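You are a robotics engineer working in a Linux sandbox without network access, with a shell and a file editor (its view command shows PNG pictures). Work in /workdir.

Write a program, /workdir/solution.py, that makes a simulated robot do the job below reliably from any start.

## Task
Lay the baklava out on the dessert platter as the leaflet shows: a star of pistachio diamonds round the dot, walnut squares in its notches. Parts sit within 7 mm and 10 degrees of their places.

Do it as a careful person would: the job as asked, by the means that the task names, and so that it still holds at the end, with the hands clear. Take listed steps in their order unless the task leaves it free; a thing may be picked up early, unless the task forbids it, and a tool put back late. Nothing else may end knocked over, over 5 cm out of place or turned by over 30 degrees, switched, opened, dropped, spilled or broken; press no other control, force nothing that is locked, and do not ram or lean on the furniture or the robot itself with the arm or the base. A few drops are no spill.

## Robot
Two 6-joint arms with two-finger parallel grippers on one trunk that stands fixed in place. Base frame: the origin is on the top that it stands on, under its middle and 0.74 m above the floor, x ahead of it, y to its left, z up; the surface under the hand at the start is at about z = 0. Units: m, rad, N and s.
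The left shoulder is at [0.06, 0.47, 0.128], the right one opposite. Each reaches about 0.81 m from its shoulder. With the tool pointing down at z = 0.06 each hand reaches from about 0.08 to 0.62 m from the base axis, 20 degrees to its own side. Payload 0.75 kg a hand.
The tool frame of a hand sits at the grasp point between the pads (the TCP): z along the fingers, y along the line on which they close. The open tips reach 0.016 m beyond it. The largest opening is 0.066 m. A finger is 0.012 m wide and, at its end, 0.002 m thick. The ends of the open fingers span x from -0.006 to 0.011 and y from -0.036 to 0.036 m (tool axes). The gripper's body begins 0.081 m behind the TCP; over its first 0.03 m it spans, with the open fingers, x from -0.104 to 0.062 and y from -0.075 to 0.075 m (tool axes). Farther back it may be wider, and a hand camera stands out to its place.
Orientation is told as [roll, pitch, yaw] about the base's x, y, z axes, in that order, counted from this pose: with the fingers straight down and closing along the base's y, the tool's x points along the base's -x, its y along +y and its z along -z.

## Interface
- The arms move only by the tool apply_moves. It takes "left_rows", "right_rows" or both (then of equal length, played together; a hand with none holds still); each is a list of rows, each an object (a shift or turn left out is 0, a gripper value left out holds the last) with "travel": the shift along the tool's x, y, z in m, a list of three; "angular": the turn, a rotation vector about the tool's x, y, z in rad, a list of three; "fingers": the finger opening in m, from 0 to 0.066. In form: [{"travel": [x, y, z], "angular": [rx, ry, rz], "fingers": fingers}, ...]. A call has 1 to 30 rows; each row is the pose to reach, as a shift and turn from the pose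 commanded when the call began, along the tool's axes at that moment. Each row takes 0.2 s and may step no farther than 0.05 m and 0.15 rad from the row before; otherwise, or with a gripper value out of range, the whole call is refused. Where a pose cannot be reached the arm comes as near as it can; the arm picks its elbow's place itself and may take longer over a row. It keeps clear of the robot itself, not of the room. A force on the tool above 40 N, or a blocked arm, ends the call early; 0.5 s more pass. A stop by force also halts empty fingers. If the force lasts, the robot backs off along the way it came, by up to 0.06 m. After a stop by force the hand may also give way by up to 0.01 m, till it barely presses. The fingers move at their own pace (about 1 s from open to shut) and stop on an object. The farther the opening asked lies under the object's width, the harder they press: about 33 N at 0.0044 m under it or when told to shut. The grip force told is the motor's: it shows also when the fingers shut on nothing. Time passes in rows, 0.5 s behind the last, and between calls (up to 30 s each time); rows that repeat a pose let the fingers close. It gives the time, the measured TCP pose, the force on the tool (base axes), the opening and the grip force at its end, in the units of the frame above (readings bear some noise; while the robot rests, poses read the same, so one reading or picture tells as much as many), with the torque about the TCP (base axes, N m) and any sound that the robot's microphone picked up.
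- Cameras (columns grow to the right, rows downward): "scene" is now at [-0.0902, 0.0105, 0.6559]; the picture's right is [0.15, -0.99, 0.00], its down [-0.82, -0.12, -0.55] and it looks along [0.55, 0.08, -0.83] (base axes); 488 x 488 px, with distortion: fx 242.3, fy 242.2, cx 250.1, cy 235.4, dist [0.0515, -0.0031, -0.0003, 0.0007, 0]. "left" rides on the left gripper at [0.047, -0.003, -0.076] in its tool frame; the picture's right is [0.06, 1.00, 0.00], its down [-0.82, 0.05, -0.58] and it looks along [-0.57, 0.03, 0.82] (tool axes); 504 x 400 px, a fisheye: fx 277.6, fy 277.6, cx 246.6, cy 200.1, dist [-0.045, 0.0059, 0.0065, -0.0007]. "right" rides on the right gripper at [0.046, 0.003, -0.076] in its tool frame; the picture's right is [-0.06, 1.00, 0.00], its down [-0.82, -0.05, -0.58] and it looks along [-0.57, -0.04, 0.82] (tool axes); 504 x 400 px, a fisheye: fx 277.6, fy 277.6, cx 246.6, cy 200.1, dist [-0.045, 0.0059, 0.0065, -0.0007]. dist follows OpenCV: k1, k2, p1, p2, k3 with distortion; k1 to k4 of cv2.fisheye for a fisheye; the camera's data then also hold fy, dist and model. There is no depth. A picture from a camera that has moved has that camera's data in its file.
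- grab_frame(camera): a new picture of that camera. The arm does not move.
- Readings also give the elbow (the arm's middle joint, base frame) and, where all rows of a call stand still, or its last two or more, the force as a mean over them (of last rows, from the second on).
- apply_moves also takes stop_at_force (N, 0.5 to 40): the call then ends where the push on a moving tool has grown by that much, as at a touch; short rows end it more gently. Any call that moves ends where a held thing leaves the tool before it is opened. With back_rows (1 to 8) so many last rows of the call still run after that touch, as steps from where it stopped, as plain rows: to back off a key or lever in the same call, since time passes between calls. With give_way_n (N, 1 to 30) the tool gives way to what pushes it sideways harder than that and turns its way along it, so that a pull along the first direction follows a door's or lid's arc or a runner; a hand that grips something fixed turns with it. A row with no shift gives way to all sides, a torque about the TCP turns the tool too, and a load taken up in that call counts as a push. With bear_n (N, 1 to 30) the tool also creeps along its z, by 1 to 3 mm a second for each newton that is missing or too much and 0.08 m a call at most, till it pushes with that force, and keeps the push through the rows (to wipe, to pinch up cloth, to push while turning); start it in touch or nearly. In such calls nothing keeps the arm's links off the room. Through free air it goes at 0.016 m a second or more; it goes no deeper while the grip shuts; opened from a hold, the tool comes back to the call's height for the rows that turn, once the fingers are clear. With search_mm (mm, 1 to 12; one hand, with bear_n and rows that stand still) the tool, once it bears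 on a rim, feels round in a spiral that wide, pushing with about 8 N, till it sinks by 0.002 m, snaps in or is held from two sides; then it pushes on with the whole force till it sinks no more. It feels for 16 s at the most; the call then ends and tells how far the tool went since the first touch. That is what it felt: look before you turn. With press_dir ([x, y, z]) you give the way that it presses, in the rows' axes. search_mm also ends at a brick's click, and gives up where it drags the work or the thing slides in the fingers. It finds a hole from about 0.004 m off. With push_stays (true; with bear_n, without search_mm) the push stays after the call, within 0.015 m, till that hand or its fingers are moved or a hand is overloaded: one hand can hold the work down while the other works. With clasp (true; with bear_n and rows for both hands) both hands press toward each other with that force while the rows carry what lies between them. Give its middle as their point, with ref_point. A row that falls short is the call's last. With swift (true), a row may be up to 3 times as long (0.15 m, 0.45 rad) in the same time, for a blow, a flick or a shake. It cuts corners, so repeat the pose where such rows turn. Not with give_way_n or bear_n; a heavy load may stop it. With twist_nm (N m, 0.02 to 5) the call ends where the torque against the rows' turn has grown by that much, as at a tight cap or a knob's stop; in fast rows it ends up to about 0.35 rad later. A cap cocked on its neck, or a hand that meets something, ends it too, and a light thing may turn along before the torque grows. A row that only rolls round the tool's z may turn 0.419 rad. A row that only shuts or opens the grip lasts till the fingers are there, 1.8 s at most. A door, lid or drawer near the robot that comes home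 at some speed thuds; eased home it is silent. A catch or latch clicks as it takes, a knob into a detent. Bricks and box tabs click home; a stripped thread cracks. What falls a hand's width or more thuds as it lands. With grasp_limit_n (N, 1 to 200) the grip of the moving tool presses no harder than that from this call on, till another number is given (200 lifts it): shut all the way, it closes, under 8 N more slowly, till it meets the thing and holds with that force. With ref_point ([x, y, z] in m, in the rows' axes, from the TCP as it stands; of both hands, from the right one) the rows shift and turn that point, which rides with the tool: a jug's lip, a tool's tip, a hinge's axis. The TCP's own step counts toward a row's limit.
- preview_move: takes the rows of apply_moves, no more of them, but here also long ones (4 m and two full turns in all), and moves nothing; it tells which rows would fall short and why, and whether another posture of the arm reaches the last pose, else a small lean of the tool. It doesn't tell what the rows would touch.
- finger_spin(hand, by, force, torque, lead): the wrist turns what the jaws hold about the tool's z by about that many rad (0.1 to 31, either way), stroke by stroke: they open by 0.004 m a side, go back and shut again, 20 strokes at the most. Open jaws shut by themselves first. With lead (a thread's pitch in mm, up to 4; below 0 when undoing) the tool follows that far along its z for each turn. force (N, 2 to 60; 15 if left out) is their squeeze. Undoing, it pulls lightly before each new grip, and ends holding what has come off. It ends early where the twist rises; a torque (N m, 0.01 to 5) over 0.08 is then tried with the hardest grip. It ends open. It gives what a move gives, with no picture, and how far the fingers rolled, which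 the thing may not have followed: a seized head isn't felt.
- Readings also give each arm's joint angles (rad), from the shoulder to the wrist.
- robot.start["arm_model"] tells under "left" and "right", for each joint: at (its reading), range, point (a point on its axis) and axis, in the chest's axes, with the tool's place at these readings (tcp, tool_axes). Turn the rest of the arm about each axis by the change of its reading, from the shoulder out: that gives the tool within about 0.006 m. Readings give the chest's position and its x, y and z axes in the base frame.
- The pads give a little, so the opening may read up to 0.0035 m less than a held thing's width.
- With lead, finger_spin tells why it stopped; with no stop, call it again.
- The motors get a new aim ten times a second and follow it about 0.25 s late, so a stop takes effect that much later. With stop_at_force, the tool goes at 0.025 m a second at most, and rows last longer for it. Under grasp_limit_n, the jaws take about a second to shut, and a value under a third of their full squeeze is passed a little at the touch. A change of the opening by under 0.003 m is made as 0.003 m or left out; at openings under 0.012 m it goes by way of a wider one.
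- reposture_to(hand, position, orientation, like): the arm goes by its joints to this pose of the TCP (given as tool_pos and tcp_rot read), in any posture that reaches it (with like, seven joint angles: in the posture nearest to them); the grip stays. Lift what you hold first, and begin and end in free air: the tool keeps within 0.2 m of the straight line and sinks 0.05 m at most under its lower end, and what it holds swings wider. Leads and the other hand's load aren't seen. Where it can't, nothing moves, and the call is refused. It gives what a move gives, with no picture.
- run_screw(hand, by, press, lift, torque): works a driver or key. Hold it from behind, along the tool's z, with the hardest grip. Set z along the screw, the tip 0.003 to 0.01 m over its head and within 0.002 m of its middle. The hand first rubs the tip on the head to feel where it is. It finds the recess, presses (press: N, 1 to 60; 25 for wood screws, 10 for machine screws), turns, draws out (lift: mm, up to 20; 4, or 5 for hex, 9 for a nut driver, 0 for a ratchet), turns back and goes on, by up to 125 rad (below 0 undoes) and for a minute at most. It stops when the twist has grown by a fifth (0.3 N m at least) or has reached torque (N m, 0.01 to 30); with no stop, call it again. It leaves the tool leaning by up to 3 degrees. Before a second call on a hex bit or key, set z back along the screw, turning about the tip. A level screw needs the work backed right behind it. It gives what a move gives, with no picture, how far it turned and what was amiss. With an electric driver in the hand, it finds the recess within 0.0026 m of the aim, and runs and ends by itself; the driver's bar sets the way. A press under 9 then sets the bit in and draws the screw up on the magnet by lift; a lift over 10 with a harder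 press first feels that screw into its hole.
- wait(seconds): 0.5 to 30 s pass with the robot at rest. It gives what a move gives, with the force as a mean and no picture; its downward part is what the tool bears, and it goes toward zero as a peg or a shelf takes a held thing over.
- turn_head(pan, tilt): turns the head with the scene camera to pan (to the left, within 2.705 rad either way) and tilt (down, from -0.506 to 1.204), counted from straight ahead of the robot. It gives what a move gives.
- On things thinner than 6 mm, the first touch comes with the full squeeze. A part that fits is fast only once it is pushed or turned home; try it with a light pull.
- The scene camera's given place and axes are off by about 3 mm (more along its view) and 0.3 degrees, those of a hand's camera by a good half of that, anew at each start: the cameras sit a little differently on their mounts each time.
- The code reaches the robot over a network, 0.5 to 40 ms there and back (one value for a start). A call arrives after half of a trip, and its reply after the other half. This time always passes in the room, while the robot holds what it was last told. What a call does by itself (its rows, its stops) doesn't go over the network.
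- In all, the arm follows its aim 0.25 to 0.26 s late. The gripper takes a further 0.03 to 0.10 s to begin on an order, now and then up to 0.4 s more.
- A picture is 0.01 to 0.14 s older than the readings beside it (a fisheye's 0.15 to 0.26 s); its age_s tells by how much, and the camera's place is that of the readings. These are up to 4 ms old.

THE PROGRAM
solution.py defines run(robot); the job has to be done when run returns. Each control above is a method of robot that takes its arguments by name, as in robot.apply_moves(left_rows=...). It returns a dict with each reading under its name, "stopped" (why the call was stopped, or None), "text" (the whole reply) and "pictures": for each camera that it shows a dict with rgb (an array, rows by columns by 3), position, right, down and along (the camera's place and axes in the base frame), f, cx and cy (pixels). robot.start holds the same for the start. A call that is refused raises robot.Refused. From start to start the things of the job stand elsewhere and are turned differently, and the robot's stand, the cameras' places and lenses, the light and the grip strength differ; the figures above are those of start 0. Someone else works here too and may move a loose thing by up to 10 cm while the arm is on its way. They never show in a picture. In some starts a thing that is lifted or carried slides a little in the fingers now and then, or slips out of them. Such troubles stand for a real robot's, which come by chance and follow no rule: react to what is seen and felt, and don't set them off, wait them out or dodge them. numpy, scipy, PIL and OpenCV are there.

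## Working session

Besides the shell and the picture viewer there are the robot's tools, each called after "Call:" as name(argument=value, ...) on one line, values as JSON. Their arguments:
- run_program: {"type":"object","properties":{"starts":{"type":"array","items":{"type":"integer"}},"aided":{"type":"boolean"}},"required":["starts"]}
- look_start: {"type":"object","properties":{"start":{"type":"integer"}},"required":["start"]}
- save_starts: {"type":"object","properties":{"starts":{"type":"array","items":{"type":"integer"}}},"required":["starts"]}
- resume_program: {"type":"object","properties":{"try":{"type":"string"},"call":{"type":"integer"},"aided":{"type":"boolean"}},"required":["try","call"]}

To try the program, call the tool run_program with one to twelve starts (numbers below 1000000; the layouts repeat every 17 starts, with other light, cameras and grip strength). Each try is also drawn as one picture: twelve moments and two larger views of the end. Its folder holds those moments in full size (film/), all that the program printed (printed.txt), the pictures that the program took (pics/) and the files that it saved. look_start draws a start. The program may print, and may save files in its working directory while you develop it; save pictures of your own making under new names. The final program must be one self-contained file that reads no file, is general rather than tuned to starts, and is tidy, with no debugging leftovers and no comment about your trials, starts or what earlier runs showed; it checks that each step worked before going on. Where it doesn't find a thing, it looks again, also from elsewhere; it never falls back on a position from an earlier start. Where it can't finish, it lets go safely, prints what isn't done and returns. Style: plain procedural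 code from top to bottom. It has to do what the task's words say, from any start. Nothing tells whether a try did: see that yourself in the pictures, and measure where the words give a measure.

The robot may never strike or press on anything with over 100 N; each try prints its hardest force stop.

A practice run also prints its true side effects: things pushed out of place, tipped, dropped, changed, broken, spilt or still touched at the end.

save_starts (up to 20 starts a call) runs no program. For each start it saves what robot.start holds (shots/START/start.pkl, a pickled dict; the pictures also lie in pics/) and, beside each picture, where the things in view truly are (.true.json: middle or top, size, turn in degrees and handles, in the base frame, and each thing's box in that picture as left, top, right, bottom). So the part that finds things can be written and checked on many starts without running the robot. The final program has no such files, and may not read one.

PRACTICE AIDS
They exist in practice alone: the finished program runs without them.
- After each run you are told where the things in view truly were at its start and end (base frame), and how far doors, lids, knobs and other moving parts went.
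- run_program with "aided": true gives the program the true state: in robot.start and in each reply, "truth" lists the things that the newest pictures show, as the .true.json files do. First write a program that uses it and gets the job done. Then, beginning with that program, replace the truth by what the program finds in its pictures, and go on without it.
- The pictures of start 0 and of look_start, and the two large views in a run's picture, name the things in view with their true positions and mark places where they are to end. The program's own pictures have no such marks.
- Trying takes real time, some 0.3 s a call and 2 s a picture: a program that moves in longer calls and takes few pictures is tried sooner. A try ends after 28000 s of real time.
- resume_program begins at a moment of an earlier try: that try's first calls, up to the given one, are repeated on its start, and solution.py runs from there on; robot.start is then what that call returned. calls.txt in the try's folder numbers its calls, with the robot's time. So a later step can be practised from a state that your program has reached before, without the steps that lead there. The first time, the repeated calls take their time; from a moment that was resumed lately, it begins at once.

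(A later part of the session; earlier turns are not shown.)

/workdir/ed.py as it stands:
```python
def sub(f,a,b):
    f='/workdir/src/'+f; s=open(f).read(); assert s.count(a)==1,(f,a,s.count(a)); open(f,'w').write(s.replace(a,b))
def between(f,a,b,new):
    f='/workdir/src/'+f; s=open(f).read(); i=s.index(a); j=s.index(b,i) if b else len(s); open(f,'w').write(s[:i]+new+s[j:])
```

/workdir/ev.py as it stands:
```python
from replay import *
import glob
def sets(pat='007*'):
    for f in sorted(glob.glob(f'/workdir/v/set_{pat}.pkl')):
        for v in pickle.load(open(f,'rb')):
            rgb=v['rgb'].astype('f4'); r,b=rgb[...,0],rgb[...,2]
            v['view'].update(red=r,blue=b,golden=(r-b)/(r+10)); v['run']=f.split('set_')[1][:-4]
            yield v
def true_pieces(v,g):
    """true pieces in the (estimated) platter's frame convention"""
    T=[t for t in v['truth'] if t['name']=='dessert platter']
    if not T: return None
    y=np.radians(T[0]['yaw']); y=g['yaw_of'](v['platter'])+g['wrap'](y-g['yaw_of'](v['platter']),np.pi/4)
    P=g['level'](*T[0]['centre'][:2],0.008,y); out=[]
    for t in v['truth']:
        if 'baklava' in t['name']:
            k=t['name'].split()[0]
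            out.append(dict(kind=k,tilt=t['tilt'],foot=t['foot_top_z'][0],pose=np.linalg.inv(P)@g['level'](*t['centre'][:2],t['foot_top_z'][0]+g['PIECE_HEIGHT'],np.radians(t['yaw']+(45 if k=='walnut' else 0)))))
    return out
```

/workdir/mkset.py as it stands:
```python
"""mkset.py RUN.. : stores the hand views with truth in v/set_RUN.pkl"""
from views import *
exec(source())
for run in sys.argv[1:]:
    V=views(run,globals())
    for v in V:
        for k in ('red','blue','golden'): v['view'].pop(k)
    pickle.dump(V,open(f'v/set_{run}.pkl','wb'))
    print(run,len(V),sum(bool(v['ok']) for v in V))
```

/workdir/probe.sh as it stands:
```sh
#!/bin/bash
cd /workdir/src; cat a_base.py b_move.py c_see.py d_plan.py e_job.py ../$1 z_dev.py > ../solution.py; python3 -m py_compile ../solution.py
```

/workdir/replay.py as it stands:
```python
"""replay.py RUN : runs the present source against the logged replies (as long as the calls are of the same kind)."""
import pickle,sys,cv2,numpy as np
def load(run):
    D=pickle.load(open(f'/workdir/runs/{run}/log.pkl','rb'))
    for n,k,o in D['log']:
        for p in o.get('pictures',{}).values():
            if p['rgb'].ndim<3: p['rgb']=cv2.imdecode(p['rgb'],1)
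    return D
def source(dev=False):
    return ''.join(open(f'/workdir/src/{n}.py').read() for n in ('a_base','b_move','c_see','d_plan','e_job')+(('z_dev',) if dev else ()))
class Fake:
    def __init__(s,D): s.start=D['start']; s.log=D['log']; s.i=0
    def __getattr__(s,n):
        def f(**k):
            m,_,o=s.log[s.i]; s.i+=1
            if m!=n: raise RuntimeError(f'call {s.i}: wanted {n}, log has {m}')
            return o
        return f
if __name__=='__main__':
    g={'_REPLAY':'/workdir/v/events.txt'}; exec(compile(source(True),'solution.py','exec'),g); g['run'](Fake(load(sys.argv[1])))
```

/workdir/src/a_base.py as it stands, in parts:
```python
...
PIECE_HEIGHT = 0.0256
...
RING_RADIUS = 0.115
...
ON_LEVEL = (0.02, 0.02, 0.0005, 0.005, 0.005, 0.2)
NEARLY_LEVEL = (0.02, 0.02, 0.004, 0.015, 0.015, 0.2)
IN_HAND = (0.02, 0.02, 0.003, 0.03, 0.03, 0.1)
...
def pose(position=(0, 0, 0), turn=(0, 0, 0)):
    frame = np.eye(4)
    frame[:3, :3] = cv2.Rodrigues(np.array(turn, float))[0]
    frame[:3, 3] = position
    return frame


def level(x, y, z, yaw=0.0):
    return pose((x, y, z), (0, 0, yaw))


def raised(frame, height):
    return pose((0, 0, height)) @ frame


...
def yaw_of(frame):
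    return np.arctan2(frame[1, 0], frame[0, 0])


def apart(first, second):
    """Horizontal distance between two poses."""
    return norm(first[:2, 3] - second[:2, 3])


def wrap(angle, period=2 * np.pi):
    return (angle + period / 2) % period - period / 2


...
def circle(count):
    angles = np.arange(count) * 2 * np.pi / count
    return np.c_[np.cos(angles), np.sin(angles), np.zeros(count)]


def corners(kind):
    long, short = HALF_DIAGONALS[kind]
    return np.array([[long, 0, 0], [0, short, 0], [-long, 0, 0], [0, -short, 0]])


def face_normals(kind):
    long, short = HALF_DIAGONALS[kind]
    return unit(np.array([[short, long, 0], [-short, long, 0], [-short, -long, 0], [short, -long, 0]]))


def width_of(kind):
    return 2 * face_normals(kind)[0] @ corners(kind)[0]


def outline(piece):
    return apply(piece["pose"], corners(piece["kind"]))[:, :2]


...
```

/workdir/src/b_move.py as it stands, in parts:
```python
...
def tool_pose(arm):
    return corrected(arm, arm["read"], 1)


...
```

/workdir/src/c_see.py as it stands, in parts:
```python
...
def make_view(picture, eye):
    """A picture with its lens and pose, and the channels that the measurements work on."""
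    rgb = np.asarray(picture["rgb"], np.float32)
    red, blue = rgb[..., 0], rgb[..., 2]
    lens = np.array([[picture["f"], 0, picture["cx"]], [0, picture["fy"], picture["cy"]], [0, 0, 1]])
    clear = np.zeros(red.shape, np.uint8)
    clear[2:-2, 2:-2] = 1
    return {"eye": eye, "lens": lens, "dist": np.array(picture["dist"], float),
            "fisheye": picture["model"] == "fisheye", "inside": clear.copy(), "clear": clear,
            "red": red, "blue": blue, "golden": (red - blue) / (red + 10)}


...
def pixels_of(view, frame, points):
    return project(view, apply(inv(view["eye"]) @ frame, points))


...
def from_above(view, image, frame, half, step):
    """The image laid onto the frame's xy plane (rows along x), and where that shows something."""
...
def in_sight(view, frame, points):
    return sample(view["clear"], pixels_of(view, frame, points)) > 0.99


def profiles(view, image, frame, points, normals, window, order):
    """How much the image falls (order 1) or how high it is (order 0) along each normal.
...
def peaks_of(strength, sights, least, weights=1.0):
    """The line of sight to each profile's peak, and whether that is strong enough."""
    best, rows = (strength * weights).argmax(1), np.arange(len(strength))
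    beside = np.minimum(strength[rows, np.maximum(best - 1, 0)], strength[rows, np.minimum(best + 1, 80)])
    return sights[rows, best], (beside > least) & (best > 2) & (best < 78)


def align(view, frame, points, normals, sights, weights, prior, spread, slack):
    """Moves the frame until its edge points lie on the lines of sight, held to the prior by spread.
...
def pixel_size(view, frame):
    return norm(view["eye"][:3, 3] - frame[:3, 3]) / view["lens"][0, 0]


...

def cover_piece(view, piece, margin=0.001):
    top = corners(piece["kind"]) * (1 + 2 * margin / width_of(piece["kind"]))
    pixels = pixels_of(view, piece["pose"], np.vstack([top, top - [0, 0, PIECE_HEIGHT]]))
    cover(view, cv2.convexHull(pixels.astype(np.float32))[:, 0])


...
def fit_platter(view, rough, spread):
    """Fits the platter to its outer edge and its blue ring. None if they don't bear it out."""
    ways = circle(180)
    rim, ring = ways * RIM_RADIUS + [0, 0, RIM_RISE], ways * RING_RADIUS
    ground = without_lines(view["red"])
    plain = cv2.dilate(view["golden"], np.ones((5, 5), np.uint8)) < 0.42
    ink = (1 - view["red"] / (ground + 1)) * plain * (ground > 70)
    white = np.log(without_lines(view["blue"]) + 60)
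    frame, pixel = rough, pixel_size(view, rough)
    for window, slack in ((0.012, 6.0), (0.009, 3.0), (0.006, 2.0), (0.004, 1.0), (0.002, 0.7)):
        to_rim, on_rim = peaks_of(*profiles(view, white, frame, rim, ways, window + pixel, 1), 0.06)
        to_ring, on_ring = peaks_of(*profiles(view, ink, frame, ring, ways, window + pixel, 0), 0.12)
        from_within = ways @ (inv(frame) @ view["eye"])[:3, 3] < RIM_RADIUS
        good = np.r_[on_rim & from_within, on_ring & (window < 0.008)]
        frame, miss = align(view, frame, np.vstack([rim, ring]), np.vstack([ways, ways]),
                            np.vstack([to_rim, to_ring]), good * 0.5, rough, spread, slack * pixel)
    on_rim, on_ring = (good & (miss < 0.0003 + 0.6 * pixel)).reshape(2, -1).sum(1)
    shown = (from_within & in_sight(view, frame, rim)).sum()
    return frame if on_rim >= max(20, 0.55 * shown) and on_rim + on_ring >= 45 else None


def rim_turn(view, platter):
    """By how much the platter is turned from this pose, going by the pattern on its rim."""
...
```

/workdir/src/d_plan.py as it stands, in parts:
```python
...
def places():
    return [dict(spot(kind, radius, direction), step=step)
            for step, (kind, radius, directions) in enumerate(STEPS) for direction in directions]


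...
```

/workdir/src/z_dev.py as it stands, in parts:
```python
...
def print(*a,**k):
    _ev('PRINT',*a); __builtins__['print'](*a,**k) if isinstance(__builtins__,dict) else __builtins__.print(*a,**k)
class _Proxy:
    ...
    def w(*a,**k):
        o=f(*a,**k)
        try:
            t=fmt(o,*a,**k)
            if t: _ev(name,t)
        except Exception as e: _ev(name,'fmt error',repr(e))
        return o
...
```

```bash
cd /workdir && cat > d8.py <<'E'
import pickle,sys,numpy as np,collections
for run in sys.argv[1:]:
    L=pickle.load(open(f'runs/{run}/log.pkl','rb'))['log']
    prev=None; res=collections.defaultdict(list)
    for i,(n,k,o) in enumerate(L):
        T=o.get('truth') or []
        P=[t for t in T if t['name']=='dessert platter']
        if not P or 'time_s' not in o: continue
        W=np.array(sorted([[round(c*1000) for c in t['centre']]+[t['yaw'],t['tilt']] for t in T if 'baklava' in t['name'] and np.hypot(*(np.array(t['centre'])-P[0]['centre'])[:2])<0.13],key=lambda w:np.hypot(*(np.array(w[:2])/1000-o['right_tool_pos'][:2]))))
        if n=='apply_moves' and len(W)==2 and prev is not None:
            r=k.get('right_rows') or k['left_rows']
            if (r[-1].get('fingers') or 0)>0.0415 and po['right_width']<0.0435 and o['right_width']>po['right_width']+0.002:
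                a=np.radians(prev[1][3]); ax=np.array([[np.cos(a),np.sin(a)],[-np.sin(a),np.cos(a)]])
                g=abs(ax@(prev[0]-prev[1])[:2]).max()-41.5
                res[round(g)].append(round(float(np.hypot(*(W[1]-prev[1])[:2]))))
        if len(W)==2: prev=W
        po=o
    print(run,' '.join(f"{g}:{''.join(map(str,sorted(v)))}" for g,v in sorted(res.items())))
E
python3 d8.py 010_start1 011_start16 011_start0 012_start16 012_start0 013_start1 013_start0; python3 - <<'E'
import pickle
L=pickle.load(open('/workdir/runs/013_start1/log.pkl','rb'))['log']
print(L[49][1]); print(L[49][2]['text'][:900])
E
```

```text
010_start1 7:000 8:022 9:000000
011_start16 7:01 8:0003 9:00000000000000000000 10:00000 11:0
011_start0 4:2 5:2 6:012 7:000000000111122344 8:000013 9:0 10:0 11:0
012_start16 6:1 7:0000 8:000000000000011 9:000
012_start0 6:000000003 7:00000022 8:0000000011 9:0
013_start1 4:4 5:00111111112233333444 6:0000000111222223334 7:004 8:0
013_start0 5:2334 6:00011223 7:02 8:0
{'right_rows': [{'travel': [-0.0009823292806844797, 0.0027919044214495536, -0.002598208079887483], 'angular': [0.002167062674311605, -0.006831473355179928, -0.0027394929246322692]}, {'travel': [-0.00048386247502463925, 0.0017711335012930984, -0.007903869770020173], 'angular': [0.017054417074846617, -0.013483690467941418, -0.0006630651963462553]}, {'travel': [1.3296972942514196e-05, 0.0007489112049039737, -0.013208411745560138], 'angular': [0.031896542680697644, -0.020317032576736987, 0.0014935200072242732]}, {'travel': [1.3296972942514196e-05, 0.0007489112049039737, -0.013208411745560138], 'angular': [0.031896542680697644, -0.020317032576736987, 0.0014935200072242732]}]}
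time_s: 71.8
left_tool_pos: [0.3189, 0.4699, 0.2152]
left_tcp_rot: [0.002, 0.019, 0.0]
left_ft_force: [0.1, -0.3, 0.7]
left_ft_torque: [0.01, 0.01, 0.02]
left_width: 0.066
left_finger_force: 0.1
left_joint angles: [0.002, -0.316, 0.0, 1.943, -0.002, 1.536, 0.002]
left_elbow: [0.0229, 0.4699, 0.4322]
right_tool_pos: [0.2405, -0.0636, 0.0559]
right_tcp_rot: [-0.017, -0.078, 1.548]
right_ft_force: [3.4, 4.8, -0.8]
right_ft_torque: [-0.06, 0.05, 0.07]
right_width: 0.0416
right_finger_force: 2.6
right_joint angles: [1.147, 0.356, 0.0, 1.676, 0.016, 1.031, -0.408]
right_elbow: [0.1259, -0.3241, 0.389]
right joints allow a turn about the tool's z of: [3.316, -2.618]
chest position: [0.0001, -0.0001, 0.1282]
chest axes: [[1.0, 0.0, 0.0], [0.0, 1.0, 0.0], [0.0, 0.0, 1.0]]
head pan, tilt: [0.012, 1.086]
```

```bash
cd /workdir && time python3 e3.py '008*' | cut -c1-2500
```

```text
116 747 sd [0.93 1.07 1.37] mean [ 0.46 -0.21  0.21] max [3.7 3.9 4.8] support [0.59 0.73 0.88]
miss {('start0', 5.0, -0.0): [183, 237, 239, 241, 404, 406, 408], ('start0', 3.0, -3.0): [183], ('start0', -5.0, -0.0): [237, 239, 282, 404, 406], ('start0', 3.0, 3.0): [239, 404], ('start0', -3.0, -3.0): [239, 404, 406, 408], ('start0', -3.0, 3.0): [239, 406], ('start0', 0.0, -4.0): [406, 408], ('start0', -3.0, 8.0): [406], ('start0', -8.0, -3.0): [406], ('start1', 3.0, -3.0): [179, 251, 298, 401, 423, 442, 475], ('start1', 0.0, -5.0): [251, 421], ('start1', 0.0, 4.0): [251, 342, 344, 399, 401, 421, 425, 442], ('start1', -3.0, -3.0): [253, 294, 296, 344, 399, 401, 421, 423, 442, 475], ('start1', -4.0, -0.0): [253, 296, 344, 401, 421, 423, 425], ('start1', -3.0, 3.0): [253, 272, 296, 316, 344, 401, 421, 423, 425, 440, 442, 444, 475], ('start1', -3.0, 7.0): [253, 296, 344, 401, 423], ('start1', 4.0, -0.0): [272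, 294, 298, 316, 342, 399, 425, 442, 444], ('start1', -8.0, -3.0): [296, 344, 401, 421, 423, 442, 475], ('start1', 3.0, 3.0): [342, 344, 399, 401, 421, 423, 442, 475], ('start1', -7.0, 3.0): [423], ('start1', -5.0, 1.0): [440, 442, 444, 473, 475], ('start1', -4.0, 7.0): [475], ('start16', -3.0, -3.0): [169, 171, 222, 224, 342, 344, 367, 389], ('start16', -5.0, 0.0): [171, 224, 344, 365, 367, 387, 389], ('start16', 3.0, -3.0): [342], ('start16', -3.0, 3.0): [344, 367, 389], ('start16', 3.0, 3.0): [344, 365, 367, 387, 389, 391], ('start16', 4.0, -0.0): [344, 346, 365, 369, 387, 389, 391], ('start16', -3.0, 8.0): [344, 367], ('start16', -8.0, -3.0): [344, 367, 389], ('start16', -0.0, -5.0): [367, 389], ('start16', -0.0, 5.0): [387, 389], ('start5', 3.0, 3.0): [340, 393, 439], ('start5', -5.0, -0.0): [340, 342, 393, 395], ('start5', 3.0, -3.0): [342, 393, 395, 439, 484, 486, 509, 524, 526, 528], ('start5', -3.0, -3.0): [342, 395, 507, 528], ('start5', 0.0, -5.0): [342], ('start5', -8.0, -3.0): [342, 395], ('start5', 3.0, -8.0): [395, 507, 524, 526, 528], ('start5', 5.0, -0.0): [470, 484], ('start5', -4.0, -9.0): [470], ('start5', 1.0, -5.0): [524, 526, 528], ('start5', -3.0, 3.0): [528], ('start5', 1.0, 4.0): [528], ('start5', -3.0, 8.0): [528]}
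false {('start1', 'p', 0.0, 5.0): [(251, 0.8), (399, 0.86)], ('start1', 'p', 5.0, -0.0): [(272, 0.73)], ('start1', 'p', -3.0, 3.0): [(272, 0.7), (316, 0.75), (444, 0.75)], ('start1', 'w', -7.0, -3.0): [(296, 0.7), (344, 0.72), (442, 0.72), (475, 0.7)], ('start1', 'p', 0.0, 4.0): [(344, 0.89), (401, 0.81), (442, 0.88)], ('start1', 'p', 3.0, 3.0): [(401, 0.84), (421, 0.72)], ('start1', 'p', -4.0, -0.0): [(421, 0.86)], ('start16', 'p', 5.0, -0.0): [(344, 0.92), (346, 0.8)], ('start16', 'p', -3.0, 2.0): [(344, 0.72)], ('start16', 'p', -4.0, 0.0): [(365, 0.8), (387, 0.78)], ('start5', 'p', -4.0, -0.0): [(340, 0.77), (342, 0.81), (393, 0.84)], ('start5', 'p', 3.0, -3.0): [(393, 0.83), (395, 0.75), (439, 0.78)]}
{('start0', 'none', 'clean'): 16, ('start0', 'blob', 'odd'): 8, ('start1', 'none', 'clean'): 13, ('start1', 'blob', 'odd'): 19, ('start1', 'none', 'odd'): [272], ('start16', 'none', 'clean'): 15, ('start16', 'blob', 'odd'): 12, ('start16', 'none', 'odd'): [346], ('start5', 'none', 'clean'): 18, ('start5', 'blob', 'odd'): 13}
held 154 miss [] mean [0.09 0.32 0.62 0.82] sd [0.82 0.76 1.32 0.11] max [2.3 2.8 4.3 1. ] [0.56 0.68 0.83] 157.89513158798218
real	2m38.523s
user	2m33.984s
sys	0m3.101s
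```

```bash
cd /workdir && cat > d9.py <<'E'
from ev import *
exec(source())
want={('008_start1',475),('008_start1',344),('008_start16',389),('008_start0',406)}
rows=[]
for v in sets('008*'):
    if (v['run'],v['i']) not in want: continue
    view=v['view']; P=raised(v['platter'],PIECE_HEIGHT); ims=[]
    rgb=v['rgb'].astype('f4')
    for im in (rgb[...,::-1].copy(),view['golden']*255,(view['red']-view['blue'])*1.3):
        f=from_above(view,im,P,0.12,0.0005)[0]
        ims.append(np.clip(f if f.ndim==3 else np.dstack([f]*3),0,255).astype('u1'))
    for t in true_pieces(v,globals()):
        cv2.polylines(ims[0],[np.round((outline(t)[:,::-1]+0.12)/0.0005).astype('i4')],True,(255,0,0),1)
    rows.append(np.vstack(ims))
cv2.imwrite('v/a.png',np.hstack(rows))
E
python3 d9.py
```

```text
(no output)
```

View /workdir/v/a.png

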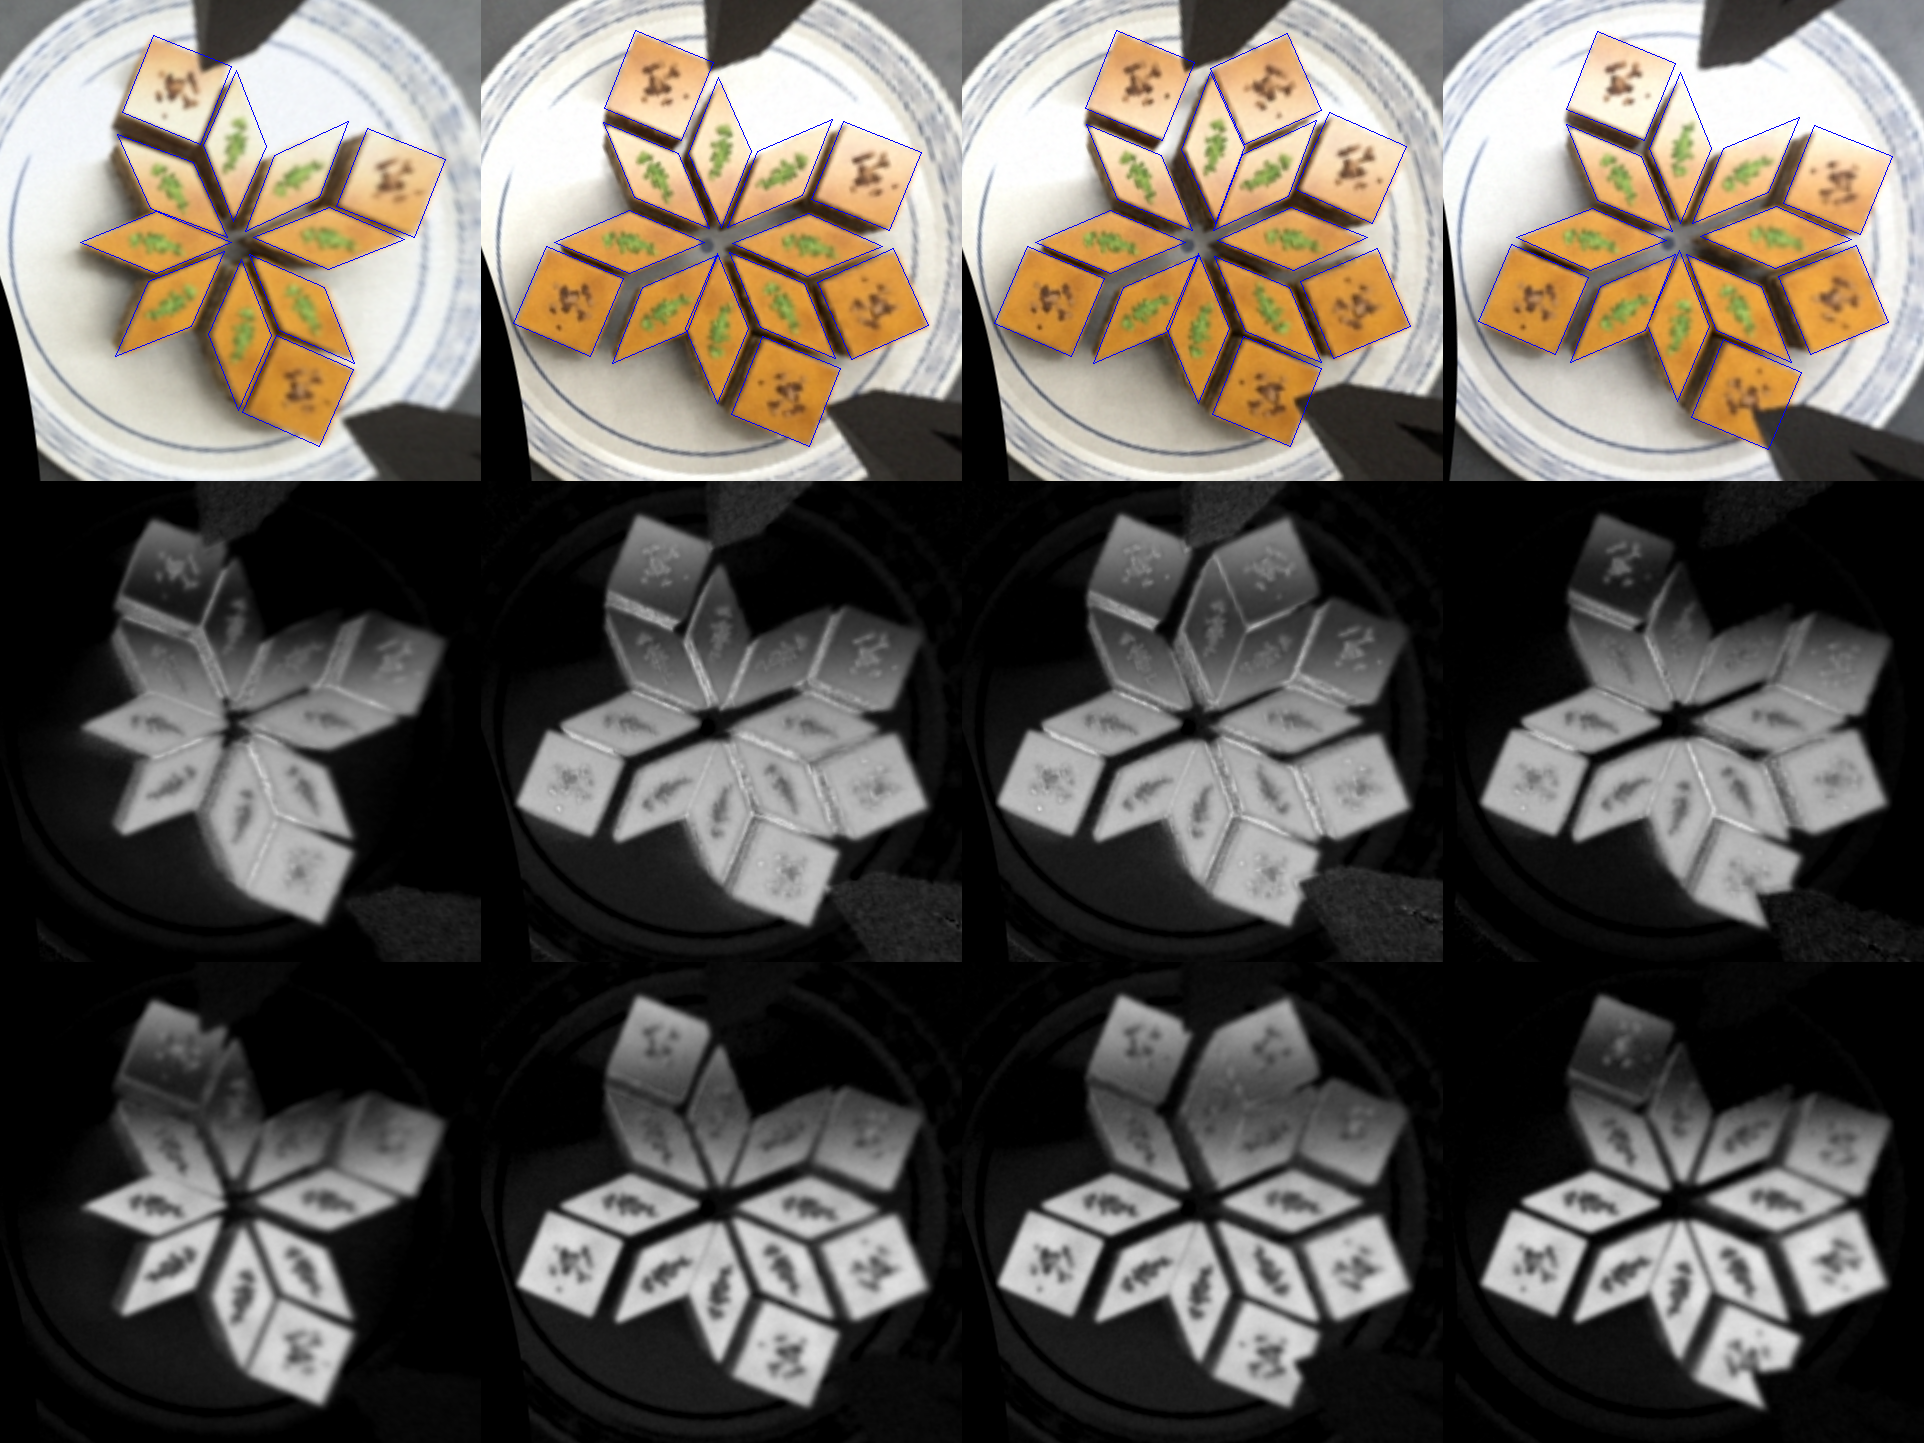

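```bash
cd /workdir && cat > e4.py <<'E'
"""e4.py : fit_piece from noisy true seeds; variants given as python snippets"""
from ev import *
exec(source())
import collections,os
def cases():
    rng=np.random.default_rng(0); out=[]
    for v in sets('00[78]*'):
        a=v['arm']; T=v['truth'] or []
        if v['ok']:
            v['platter']=v['platter']@level(0,0,0,rim_turn(v['view'],v['platter']))
            T=true_pieces(v,globals())
            if not T: continue
            if a['read'][2,3]>0.14 and a['opening']>0.06:
                if rng.random()<0.5: continue
                on=[t for t in T if norm(t['pose'][:2,3])<0.125]
                if any(t['foot']>0.0095 or t['tilt']>3 for t in on): continue
                for t in on:
                    P=v['platter']@level(*t['pose'][:2,3],PIECE_HEIGHT,yaw_of(t['pose']))
                    out.append((('dense' if len(on)>5 else 'sparse')+t['kind'][0],v,t['kind'],P,P@level(*rng.normal(0,0.0013,2),0,rng.normal(0,0.03)),ON_LEVEL))
                for p in places():
                    if not any(apart(p['pose'],t['pose'])<0.012 for t in on): out.append(('null',v,p['kind'],None,v['platter']@p['pose'],ON_LEVEL))
            elif a['opening']<0.045 and rng.random()<0.4:
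                tp=inv(v['platter'])@tool_pose(a); t=min(T,key=lambda t:norm((t['pose']-tp)[:3,3]))
                if t['tilt']>3 or abs(a['opening']-width_of(t['kind']))>0.0018: continue
                P=v['platter']@t['pose']
                out.append(('held'+t['kind'][0]+('low' if t['foot']<0.03 else 'high'),v,t['kind'],P,P@pose(rng.normal(0,0.001,3),rng.normal(0,0.015,3)),IN_HAND))
    return out
C=cases()
def evaluate(name):
    R=collections.defaultdict(list)
    for tag,v,kind,P,seed,spread in C:
        view=v['view']
        if 'prep' in globals(): prep(v)
        if tag[:4]=='held': view=dict(view,clear=view['inside'])
        f=fit_piece(view,dict(kind=kind,pose=seed),spread)
        if P is None: R[tag].append([f['support']]); continue
        d=(f['pose']-P)[:3,3]*1000
        R[tag].append([norm(d[:2]),d[2],abs(np.degrees(wrap(yaw_of(f['pose'])-yaw_of(P)))),f['support']])
    print('==',name)
    for tag,r in sorted(R.items()):
        r=np.array(r)
        if tag=='null': print(' null',len(r),np.percentile(r,[50,90,99,100]).round(2)); continue
        print(f" {tag:10} {len(r):4} xy",np.percentile(r[:,0],[50,90,99,100]).round(1),'yaw',np.percentile(r[:,2],[50,99]).round(1),'sup',np.percentile(r[:,3],[0,1,10,50]).round(2),*(('z',r[:,1].mean().round(2),r[:,1].std().round(2)) if tag[:4]=='held' else ()))
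if __name__=='__main__':
    evaluate('now')
    if len(sys.argv)>1: exec(open(sys.argv[1]).read())
E
cat > x1.py <<'E'
def prep(v):
    view=v['view']; view['light']=np.log(view['red']+C0)
def fit_piece(view, piece, spread):
    ends = corners(piece["kind"])
    shares = np.linspace(0.12, 0.88, 16)[:, None]
    points = np.vstack([a + shares * (b - a) for a, b in zip(ends, np.roll(ends, -1, 0))])
    normals = np.repeat(face_normals(piece["kind"]), 16, 0)
    frame, pixel = piece["pose"], pixel_size(view, piece["pose"])
    for window, slack in ((0.003, 2.0), (0.002, 1.0), (0.001, 0.5)):
        facing = (((inv(frame) @ view["eye"])[:3, 3] - points) * normals).sum(1, keepdims=True) > 0
        feet = points - [0, 0, PIECE_HEIGHT]
        at_foot = profiles(view, view["golden"], frame, feet, normals, window + pixel, 1)[0]
        paler, sights = profiles(view, view["golden"], frame, points, normals, window + pixel, 1)
        darker = profiles(view, view["light"], frame, points, normals, window + pixel, 1)[0]
        sights, good = peaks_of(paler + K*darker, sights, LEAST, W + facing*at_foot)
        frame, miss = align(view, frame, points, normals, sights, good, piece["pose"], spread, slack * pixel)
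    support = (good & (miss < 0.0002 + 0.7 * pixel)).reshape(4, 16).mean(1)
    pinned = min(support[0::2].max(), support[1::2].max()) > 0.35
    return {"kind": piece["kind"], "pose": frame, "support": support.mean() * pinned,
            "shown": in_sight(view, frame, points + 2 * pixel * normals).mean()}
for C0,K,W,LEAST in ((30,0.7,0.03,0.03),(150,1.5,0.03,0.03),(150,1.5,1,0.03)):
    evaluate((C0,K,W,LEAST))
E
time python3 e4.py x1.py
```

```text
== now
 densep      356 xy [1.5 3.4 5.5 8.4] yaw [1.3 6.2] sup [0.   0.   0.58 0.81]
 densew      124 xy [1.  1.8 2.6 2.9] yaw [0.5 3.5] sup [0.   0.08 0.58 0.79]
 heldphigh    87 xy [1.1 2.2 3.6 3.7] yaw [0.4 1.6] sup [0.48 0.56 0.68 0.84] z 0.28 1.23
 heldplow    162 xy [0.7 1.4 4.6 6.1] yaw [0.5 1.7] sup [0.   0.35 0.77 0.89] z 0.82 1.17
 heldwhigh    12 xy [0.9 1.6 1.7 1.7] yaw [0.5 1.3] sup [0.56 0.58 0.69 0.7 ] z 0.23 0.75
 heldwlow     33 xy [1.  1.7 2.1 2.2] yaw [0.5 2.2] sup [0.55 0.56 0.6  0.72] z 0.69 0.9
 null 764 [0.   0.   0.34 0.38]
 sparsep     106 xy [0.6 1.1 1.4 1.9] yaw [0.4 1.5] sup [0.5  0.66 0.95 1.  ]
== (30, 0.7, 0.03, 0.03)
 densep      356 xy [0.9 1.6 2.1 3.1] yaw [0.5 1.9] sup [0.7  0.77 0.84 0.98]
 densew      124 xy [0.8 1.6 2.1 2.1] yaw [0.4 1.9] sup [0.38 0.51 0.77 0.97]
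 heldphigh    87 xy [1.1 2.8 4.5 6.2] yaw [0.6 2.1] sup [0.53 0.6  0.7  0.89] z 0.59 1.29
 heldplow    162 xy [0.9 1.7 5.5 8.3] yaw [0.5 1.9] sup [0.   0.41 0.83 0.95] z 0.43 0.95
 heldwhigh    12 xy [0.9 1.7 1.9 1.9] yaw [0.6 2.2] sup [0.53 0.53 0.57 0.76] z 0.28 0.48
 heldwlow     33 xy [0.9 1.7 1.9 1.9] yaw [0.5 1.7] sup [0.59 0.59 0.66 0.81] z 0.45 0.6
 null 764 [0.   0.   0.38 0.47]
 sparsep     106 xy [0.6 1.  1.3 1.5] yaw [0.4 1. ] sup [0.5  0.7  0.98 1.  ]
== (150, 1.5, 0.03, 0.03)
 densep      356 xy [0.9 1.5 2.  3.4] yaw [0.5 2. ] sup [0.72 0.81 0.89 1.  ]
 densew      124 xy [0.8 1.6 2.3 2.4] yaw [0.3 2.1] sup [0.47 0.51 0.77 0.97]
 heldphigh    87 xy [1.1 2.7 3.9 6. ] yaw [0.6 1.9] sup [0.   0.51 0.68 0.89] z 0.58 1.25
 heldplow    162 xy [0.8 1.6 5.5 8.3] yaw [0.5 2. ] sup [0.   0.41 0.83 0.95] z 0.33 0.89
 heldwhigh    12 xy [1.1 1.8 1.9 1.9] yaw [0.6 2.4] sup [0.58 0.58 0.62 0.73] z 0.57 0.63
 heldwlow     33 xy [0.8 1.9 1.9 2. ] yaw [0.5 1.7] sup [0.61 0.61 0.64 0.86] z 0.31 0.68
 null 764 [0.   0.   0.42 0.55]
 sparsep     106 xy [0.6 1.  1.4 1.6] yaw [0.4 1. ] sup [0.5  0.69 0.98 1.  ]
== (150, 1.5, 1, 0.03)
 densep      356 xy [0.8 1.5 2.2 2.6] yaw [0.5 2. ] sup [0.77 0.81 0.95 1.  ]
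 densew      124 xy [0.8 1.5 2.3 2.4] yaw [0.4 1.8] sup [0.47 0.53 0.77 0.98]
 heldphigh    87 xy [1.6 3.5 4.7 6. ] yaw [1.  2.2] sup [0.61 0.61 0.69 0.84] z 1.2 1.32
 heldplow    162 xy [1.1 2.9 6.  8.7] yaw [0.7 2.2] sup [0.   0.4  0.77 0.89] z 1.04 1.12
 heldwhigh    12 xy [1.4 1.8 1.9 1.9] yaw [0.4 1.2] sup [0.56 0.56 0.58 0.71] z 0.63 0.73
 heldwlow     33 xy [0.8 1.9 3.6 4.1] yaw [0.6 2. ] sup [0.48 0.53 0.7  0.88] z 0.59 1.11
 null 764 [0.   0.   0.42 0.53]
 sparsep     106 xy [0.8 1.4 2.7 2.9] yaw [0.4 1.5] sup [0.48 0.69 0.87 0.99]
real	1m29.664s
user	1m26.139s
sys	0m2.825s
```

```bash
cd /workdir && cat > x2.py <<'E'
exec(open('x1.py').read().split('for C0')[0])
C0,K,W,LEAST=100,1.1,0.03,0.03
ims=[]
for tag,v,kind,P,seed,spread in C:
    if tag[:4]!='held': continue
    prep(v); view=dict(v['view'],clear=v['view']['inside'])
    f=fit_piece(view,dict(kind=kind,pose=seed),spread); d=(f['pose']-P)[:3,3]*1000
    if norm(d)>3.7:
        print(v['run'],v['i'],tag,d.round(1),f['support'],'grasp',(inv(f['pose'])@tool_pose(v['arm']))[:3,3].round(4)*1000)
        im=v['rgb'][...,::-1].copy()
        for fr,c in((P,(255,0,0)),(f['pose'],(0,255,0))):
            pts=np.linspace(corners(kind),np.roll(corners(kind),-1,0),8,axis=1).reshape(-1,3)
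            cv2.polylines(im,[pixels_of(view,fr,pts).round().astype('i4')],True,c,1)
        cv2.polylines(im,[pixels_of(view,v['platter'],circle(90)*RING_RADIUS).round().astype('i4')],True,(0,0,255),1)
        ims.append(cv2.putText(im,f"{v['run']} {v['i']}",(5,390),0,0.6,(0,255,0),2))
ims=ims[::max(1,len(ims)//8)][:8]; ims+=[0*ims[0]]*(-len(ims)%4)
cv2.imwrite('v/a.png',np.vstack([np.hstack(ims[i:i+4]) for i in range(0,len(ims),4)]))
E
sed -i "s/^    evaluate('now')/    if len(sys.argv)==1: evaluate('now')/" e4.py; python3 e4.py x2.py
```

```text
007_start11 193 heldplow [-7.7 -1.3  0.4] 0.0 grasp [-11.    3.4   8.9]
007_start11 299 heldphigh [-0.8 -3.3  3.5] 0.65625 grasp [ -7.3   3.2 -13.3]
007_start11 898 heldphigh [ 1.1 -3.5  2.2] 0.75 grasp [-4.6 -1.8 -5. ]
007_start11 911 heldphigh [ 0.8 -2.9  3. ] 0.734375 grasp [ -5.   -1.8 -11.6]
007_start15 199 heldphigh [-3.4  0.9  1.4] 0.84375 grasp [  3.8  -1.1 -11.1]
007_start15 218 heldphigh [-3.3  0.5  1.7] 0.8125 grasp [  4.   -1.4 -11.4]
007_start15 225 heldphigh [-3.2  0.5  2.3] 0.828125 grasp [  4.4  -1.5 -11.9]
007_start2 118 heldplow [ 3.4 -6.3 -1.3] 0.0 grasp [-4.4 11.5  3.4]
007_start2 135 heldplow [-2.1  3.2  3.7] 0.796875 grasp [ 1.  -0.5  9.4]
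007_start2 144 heldplow [-1.8  4.   2.6] 0.765625 grasp [1.  0.1 8.4]
007_start2 452 heldphigh [-3.   1.4  3.9] 0.578125 grasp [ -5.7   1.5 -13.4]
007_start2 553 heldphigh [-3.   5.4  0.1] 0.640625 grasp [-3.1  1.3 -8.2]
008_start1 148 heldphigh [-0.8  2.1  3.6] 0.84375 grasp [3.9 1.5 7.2]
008_start1 388 heldplow [2.6 1.5 2.5] 0.859375 grasp [-5.2  1.8  7.7]
```

View /workdir/v/a.png

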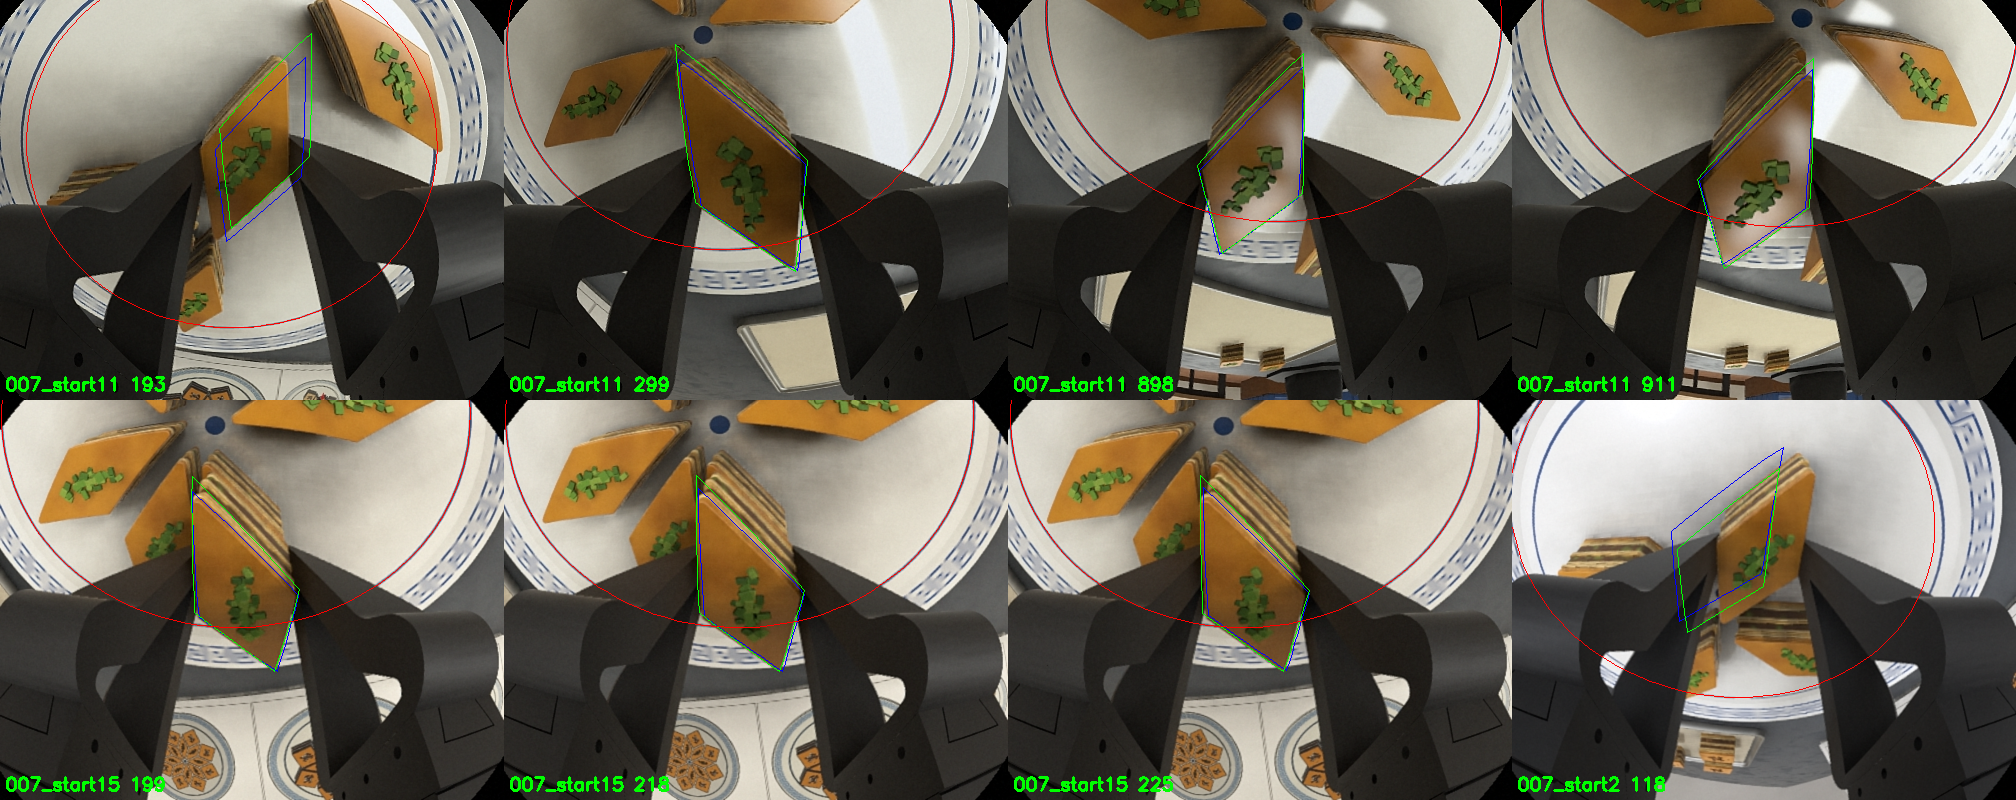

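```bash
cd /workdir && python3 - <<'E'
s=open('x1.py').read().split('for C0')[0]
s=s.replace('''        facing = (((inv(frame) @ view["eye"])[:3, 3] - points) * normals).sum(1, keepdims=True) > 0
''','''        eye = (inv(frame) @ view["eye"])[:3, 3]
        side = ((eye - points) * normals).sum(1, keepdims=True) / eye[2] * PIECE_HEIGHT
        facing = side > 0
''').replace('K*darker','K*darker*np.where(side>N*pixel,K2,1)')
s+='''for C0,K,W,LEAST,N,K2 in ((100,1.1,0.03,0.03,10,0),(100,1.1,0.03,0.02,14,0),(100,1.1,0.03,0.02,8,0.2)):
    evaluate((C0,K,W,LEAST,N,K2))
'''
open('x1.py','w').write(s)
E
python3 e4.py x1.py
```

```text
== (100, 1.1, 0.03, 0.03, 10, 0)
 densep      356 xy [0.9 1.6 2.4 3.4] yaw [0.5 2.1] sup [0.   0.7  0.84 0.98]
 densew      124 xy [0.8 1.3 1.7 1.7] yaw [0.4 1.3] sup [0.38 0.43 0.67 0.94]
 heldphigh    87 xy [1.  1.7 3.2 3.9] yaw [0.5 1.4] sup [0.62 0.69 0.75 0.89] z 0.22 1.09
 heldplow    162 xy [0.7 1.4 4.8 7.8] yaw [0.4 1.5] sup [0.   0.43 0.84 0.97] z 0.16 0.73
 heldwhigh    12 xy [0.9 1.3 1.5 1.6] yaw [0.6 1.6] sup [0.62 0.63 0.69 0.76] z -0.17 0.55
 heldwlow     33 xy [1.  1.8 2.1 2.2] yaw [0.5 1.9] sup [0.   0.2  0.69 0.84] z -0.1 0.67
 null 764 [0.   0.   0.38 0.52]
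 sparsep     106 xy [0.6 1.  1.4 1.4] yaw [0.4 1. ] sup [0.5  0.72 0.98 1.  ]
== (100, 1.1, 0.03, 0.02, 14, 0)
 densep      356 xy [0.9 1.5 2.1 3.4] yaw [0.5 2. ] sup [0.72 0.76 0.9  1.  ]
 densew      124 xy [0.8 1.5 1.8 1.8] yaw [0.3 1.9] sup [0.48 0.54 0.75 0.97]
 heldphigh    87 xy [1.  1.8 3.2 3.8] yaw [0.5 1.5] sup [0.62 0.69 0.78 0.91] z 0.3 1.09
 heldplow    162 xy [0.8 1.5 4.6 9.5] yaw [0.5 1.6] sup [0.   0.42 0.86 0.97] z 0.3 0.84
 heldwhigh    12 xy [0.8 1.5 1.7 1.7] yaw [0.8 1.2] sup [0.59 0.6  0.66 0.76] z -0.05 0.58
 heldwlow     33 xy [0.7 1.4 2.  2. ] yaw [0.4 1.8] sup [0.67 0.67 0.69 0.84] z 0.01 0.69
 null 764 [0.   0.25 0.42 0.5 ]
 sparsep     106 xy [0.6 1.  1.4 1.4] yaw [0.4 1. ] sup [0.5  0.69 0.98 1.  ]
== (100, 1.1, 0.03, 0.02, 8, 0.2)
 densep      356 xy [0.8 1.5 2.1 2.2] yaw [0.5 2. ] sup [0.69 0.78 0.88 0.98]
 densew      124 xy [0.7 1.3 1.6 1.9] yaw [0.4 1.9] sup [0.45 0.5  0.75 0.96]
 heldphigh    87 xy [1.  1.7 3.2 3.8] yaw [0.5 1.4] sup [0.62 0.71 0.78 0.91] z 0.23 1.09
 heldplow    162 xy [0.7 1.4 4.7 9.7] yaw [0.4 1.4] sup [0.   0.44 0.84 0.97] z 0.13 0.73
 heldwhigh    12 xy [1.  1.5 1.9 2. ] yaw [0.7 1.3] sup [0.64 0.64 0.64 0.76] z -0.12 0.54
 heldwlow     33 xy [0.9 1.5 2.  2. ] yaw [0.4 1.8] sup [0.61 0.62 0.68 0.84] z -0.02 0.82
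 null 764 [0.   0.   0.41 0.53]
 sparsep     106 xy [0.6 1.  1.3 1.4] yaw [0.4 1. ] sup [0.5  0.74 0.98 1.  ]
```

```bash
cd /workdir && python3 - <<'E'
from ed import *
sub('c_see.py','''"red": red, "blue": blue, "golden": (red - blue) / (red + 10)}''','''"red": red, "blue": blue, "golden": (red - blue) / (red + 10), "light": np.log(red + 100)}''')
between('c_see.py','def fit_piece','def cover_piece','''def fit_piece(view, piece, spread):
    """Fits a piece's top to its edges, and tells which share of them bears that out and which is in sight.

    Beyond an edge it gets paler (platter, tray) or darker (gap, side face). A side face in full view has
    dark layers of its own; there the edge at its foot helps to tell the top's edge from them."""
    ends = corners(piece["kind"])
    shares = np.linspace(0.12, 0.88, 16)[:, None]
    points = np.vstack([a + shares * (b - a) for a, b in zip(ends, np.roll(ends, -1, 0))])
    normals = np.repeat(face_normals(piece["kind"]), 16, 0)
    frame, pixel = piece["pose"], pixel_size(view, piece["pose"])
    for window, slack in ((0.003, 2.0), (0.002, 1.0), (0.001, 0.5)):
        eye = (inv(frame) @ view["eye"])[:3, 3]
        side_face = ((eye - points) * normals).sum(1, keepdims=True) / eye[2] * PIECE_HEIGHT / pixel
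        paler, sights = profiles(view, view["golden"], frame, points, normals, window + pixel, 1)
        darker = profiles(view, view["light"], frame, points, normals, window + pixel, 1)[0]
        foot = profiles(view, view["golden"], frame, points - [0, 0, PIECE_HEIGHT], normals, window + pixel, 1)[0]
        edge = paler + darker * np.where(side_face > 8, 0.2, 1.1)
        sights, good = peaks_of(edge, sights, 0.02, 0.03 + foot * (side_face > 0))
        frame, miss = align(view, frame, points, normals, sights, good, piece["pose"], spread, slack * pixel)
    support = (good & (miss < 0.0002 + 0.7 * pixel)).reshape(4, 16).mean(1)
    pinned = min(support[0::2].max(), support[1::2].max()) > 0.35
    return {"kind": piece["kind"], "pose": frame, "support": support.mean() * pinned,
            "shown": in_sight(view, frame, points + 2 * pixel * normals).mean()}


''')
E
sed -i "s/golden=(r-b)\/(r+10))/golden=(r-b)\/(r+10),light=np.log(r+100))/" ev.py; sed -i "s/for k in ('red','blue','golden')/for k in ('red','blue','golden','light')/" mkset.py
cat > x3.py <<'E'
from ev import *
src=source().replace("    return frame if on_rim >=","    global ST; ST=(on_rim,shown,on_ring,in_sight(view,frame,ring).sum())\n    return frame if on_rim >=")
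exec(src)
R=[]
for v in sets('00[78]*'):
    if not v['ok'] or (v['i']%2 and v['i'] not in(193,)): continue
    f=fit_platter(v['view'],v['platter'],NEARLY_LEVEL)
    R.append((*ST,v['arm']['read'][2,3]<0.14,v['run'],v['i']))
A=np.array([r[:5] for r in R],float)
for c in (0,1):
    B=A[A[:,4]==c]; print(c,len(B),*[np.percentile(x,[0,1,5,50]).round(2) for x in (B[:,0],B[:,0]/B[:,1],B[:,2],B[:,2]/B[:,3])])
for r in sorted(R,key=lambda r:r[2])[:14]: print(*r)
E
python3 x3.py
```

```text
0 129 [ 77.    81.84  92.4  119.  ] [0.71 0.79 0.91 1.  ] [ 68.    86.68 103.   151.  ] [0.47 0.57 0.64 0.94]
1 428 [19. 20. 22. 45.] [0.56 0.64 0.76 0.95] [17.   22.   35.35 67.5 ] [0.3  0.36 0.51 0.89]
35 35 17 35 True 008_start5 112
26 40 18 59 True 007_start2 118
39 40 21 47 True 007_start11 752
35 35 22 38 True 007_start11 120
36 36 22 38 True 008_start16 76
29 31 22 72 True 008_start5 492
29 45 23 77 True 007_start11 193
34 36 24 70 True 008_start1 350
38 38 26 50 True 008_start1 310
36 39 26 73 True 008_start1 372
28 30 26 71 True 008_start5 478
37 37 29 42 True 008_start1 312
37 37 30 38 True 008_start0 312
42 44 31 73 True 008_start5 498
```

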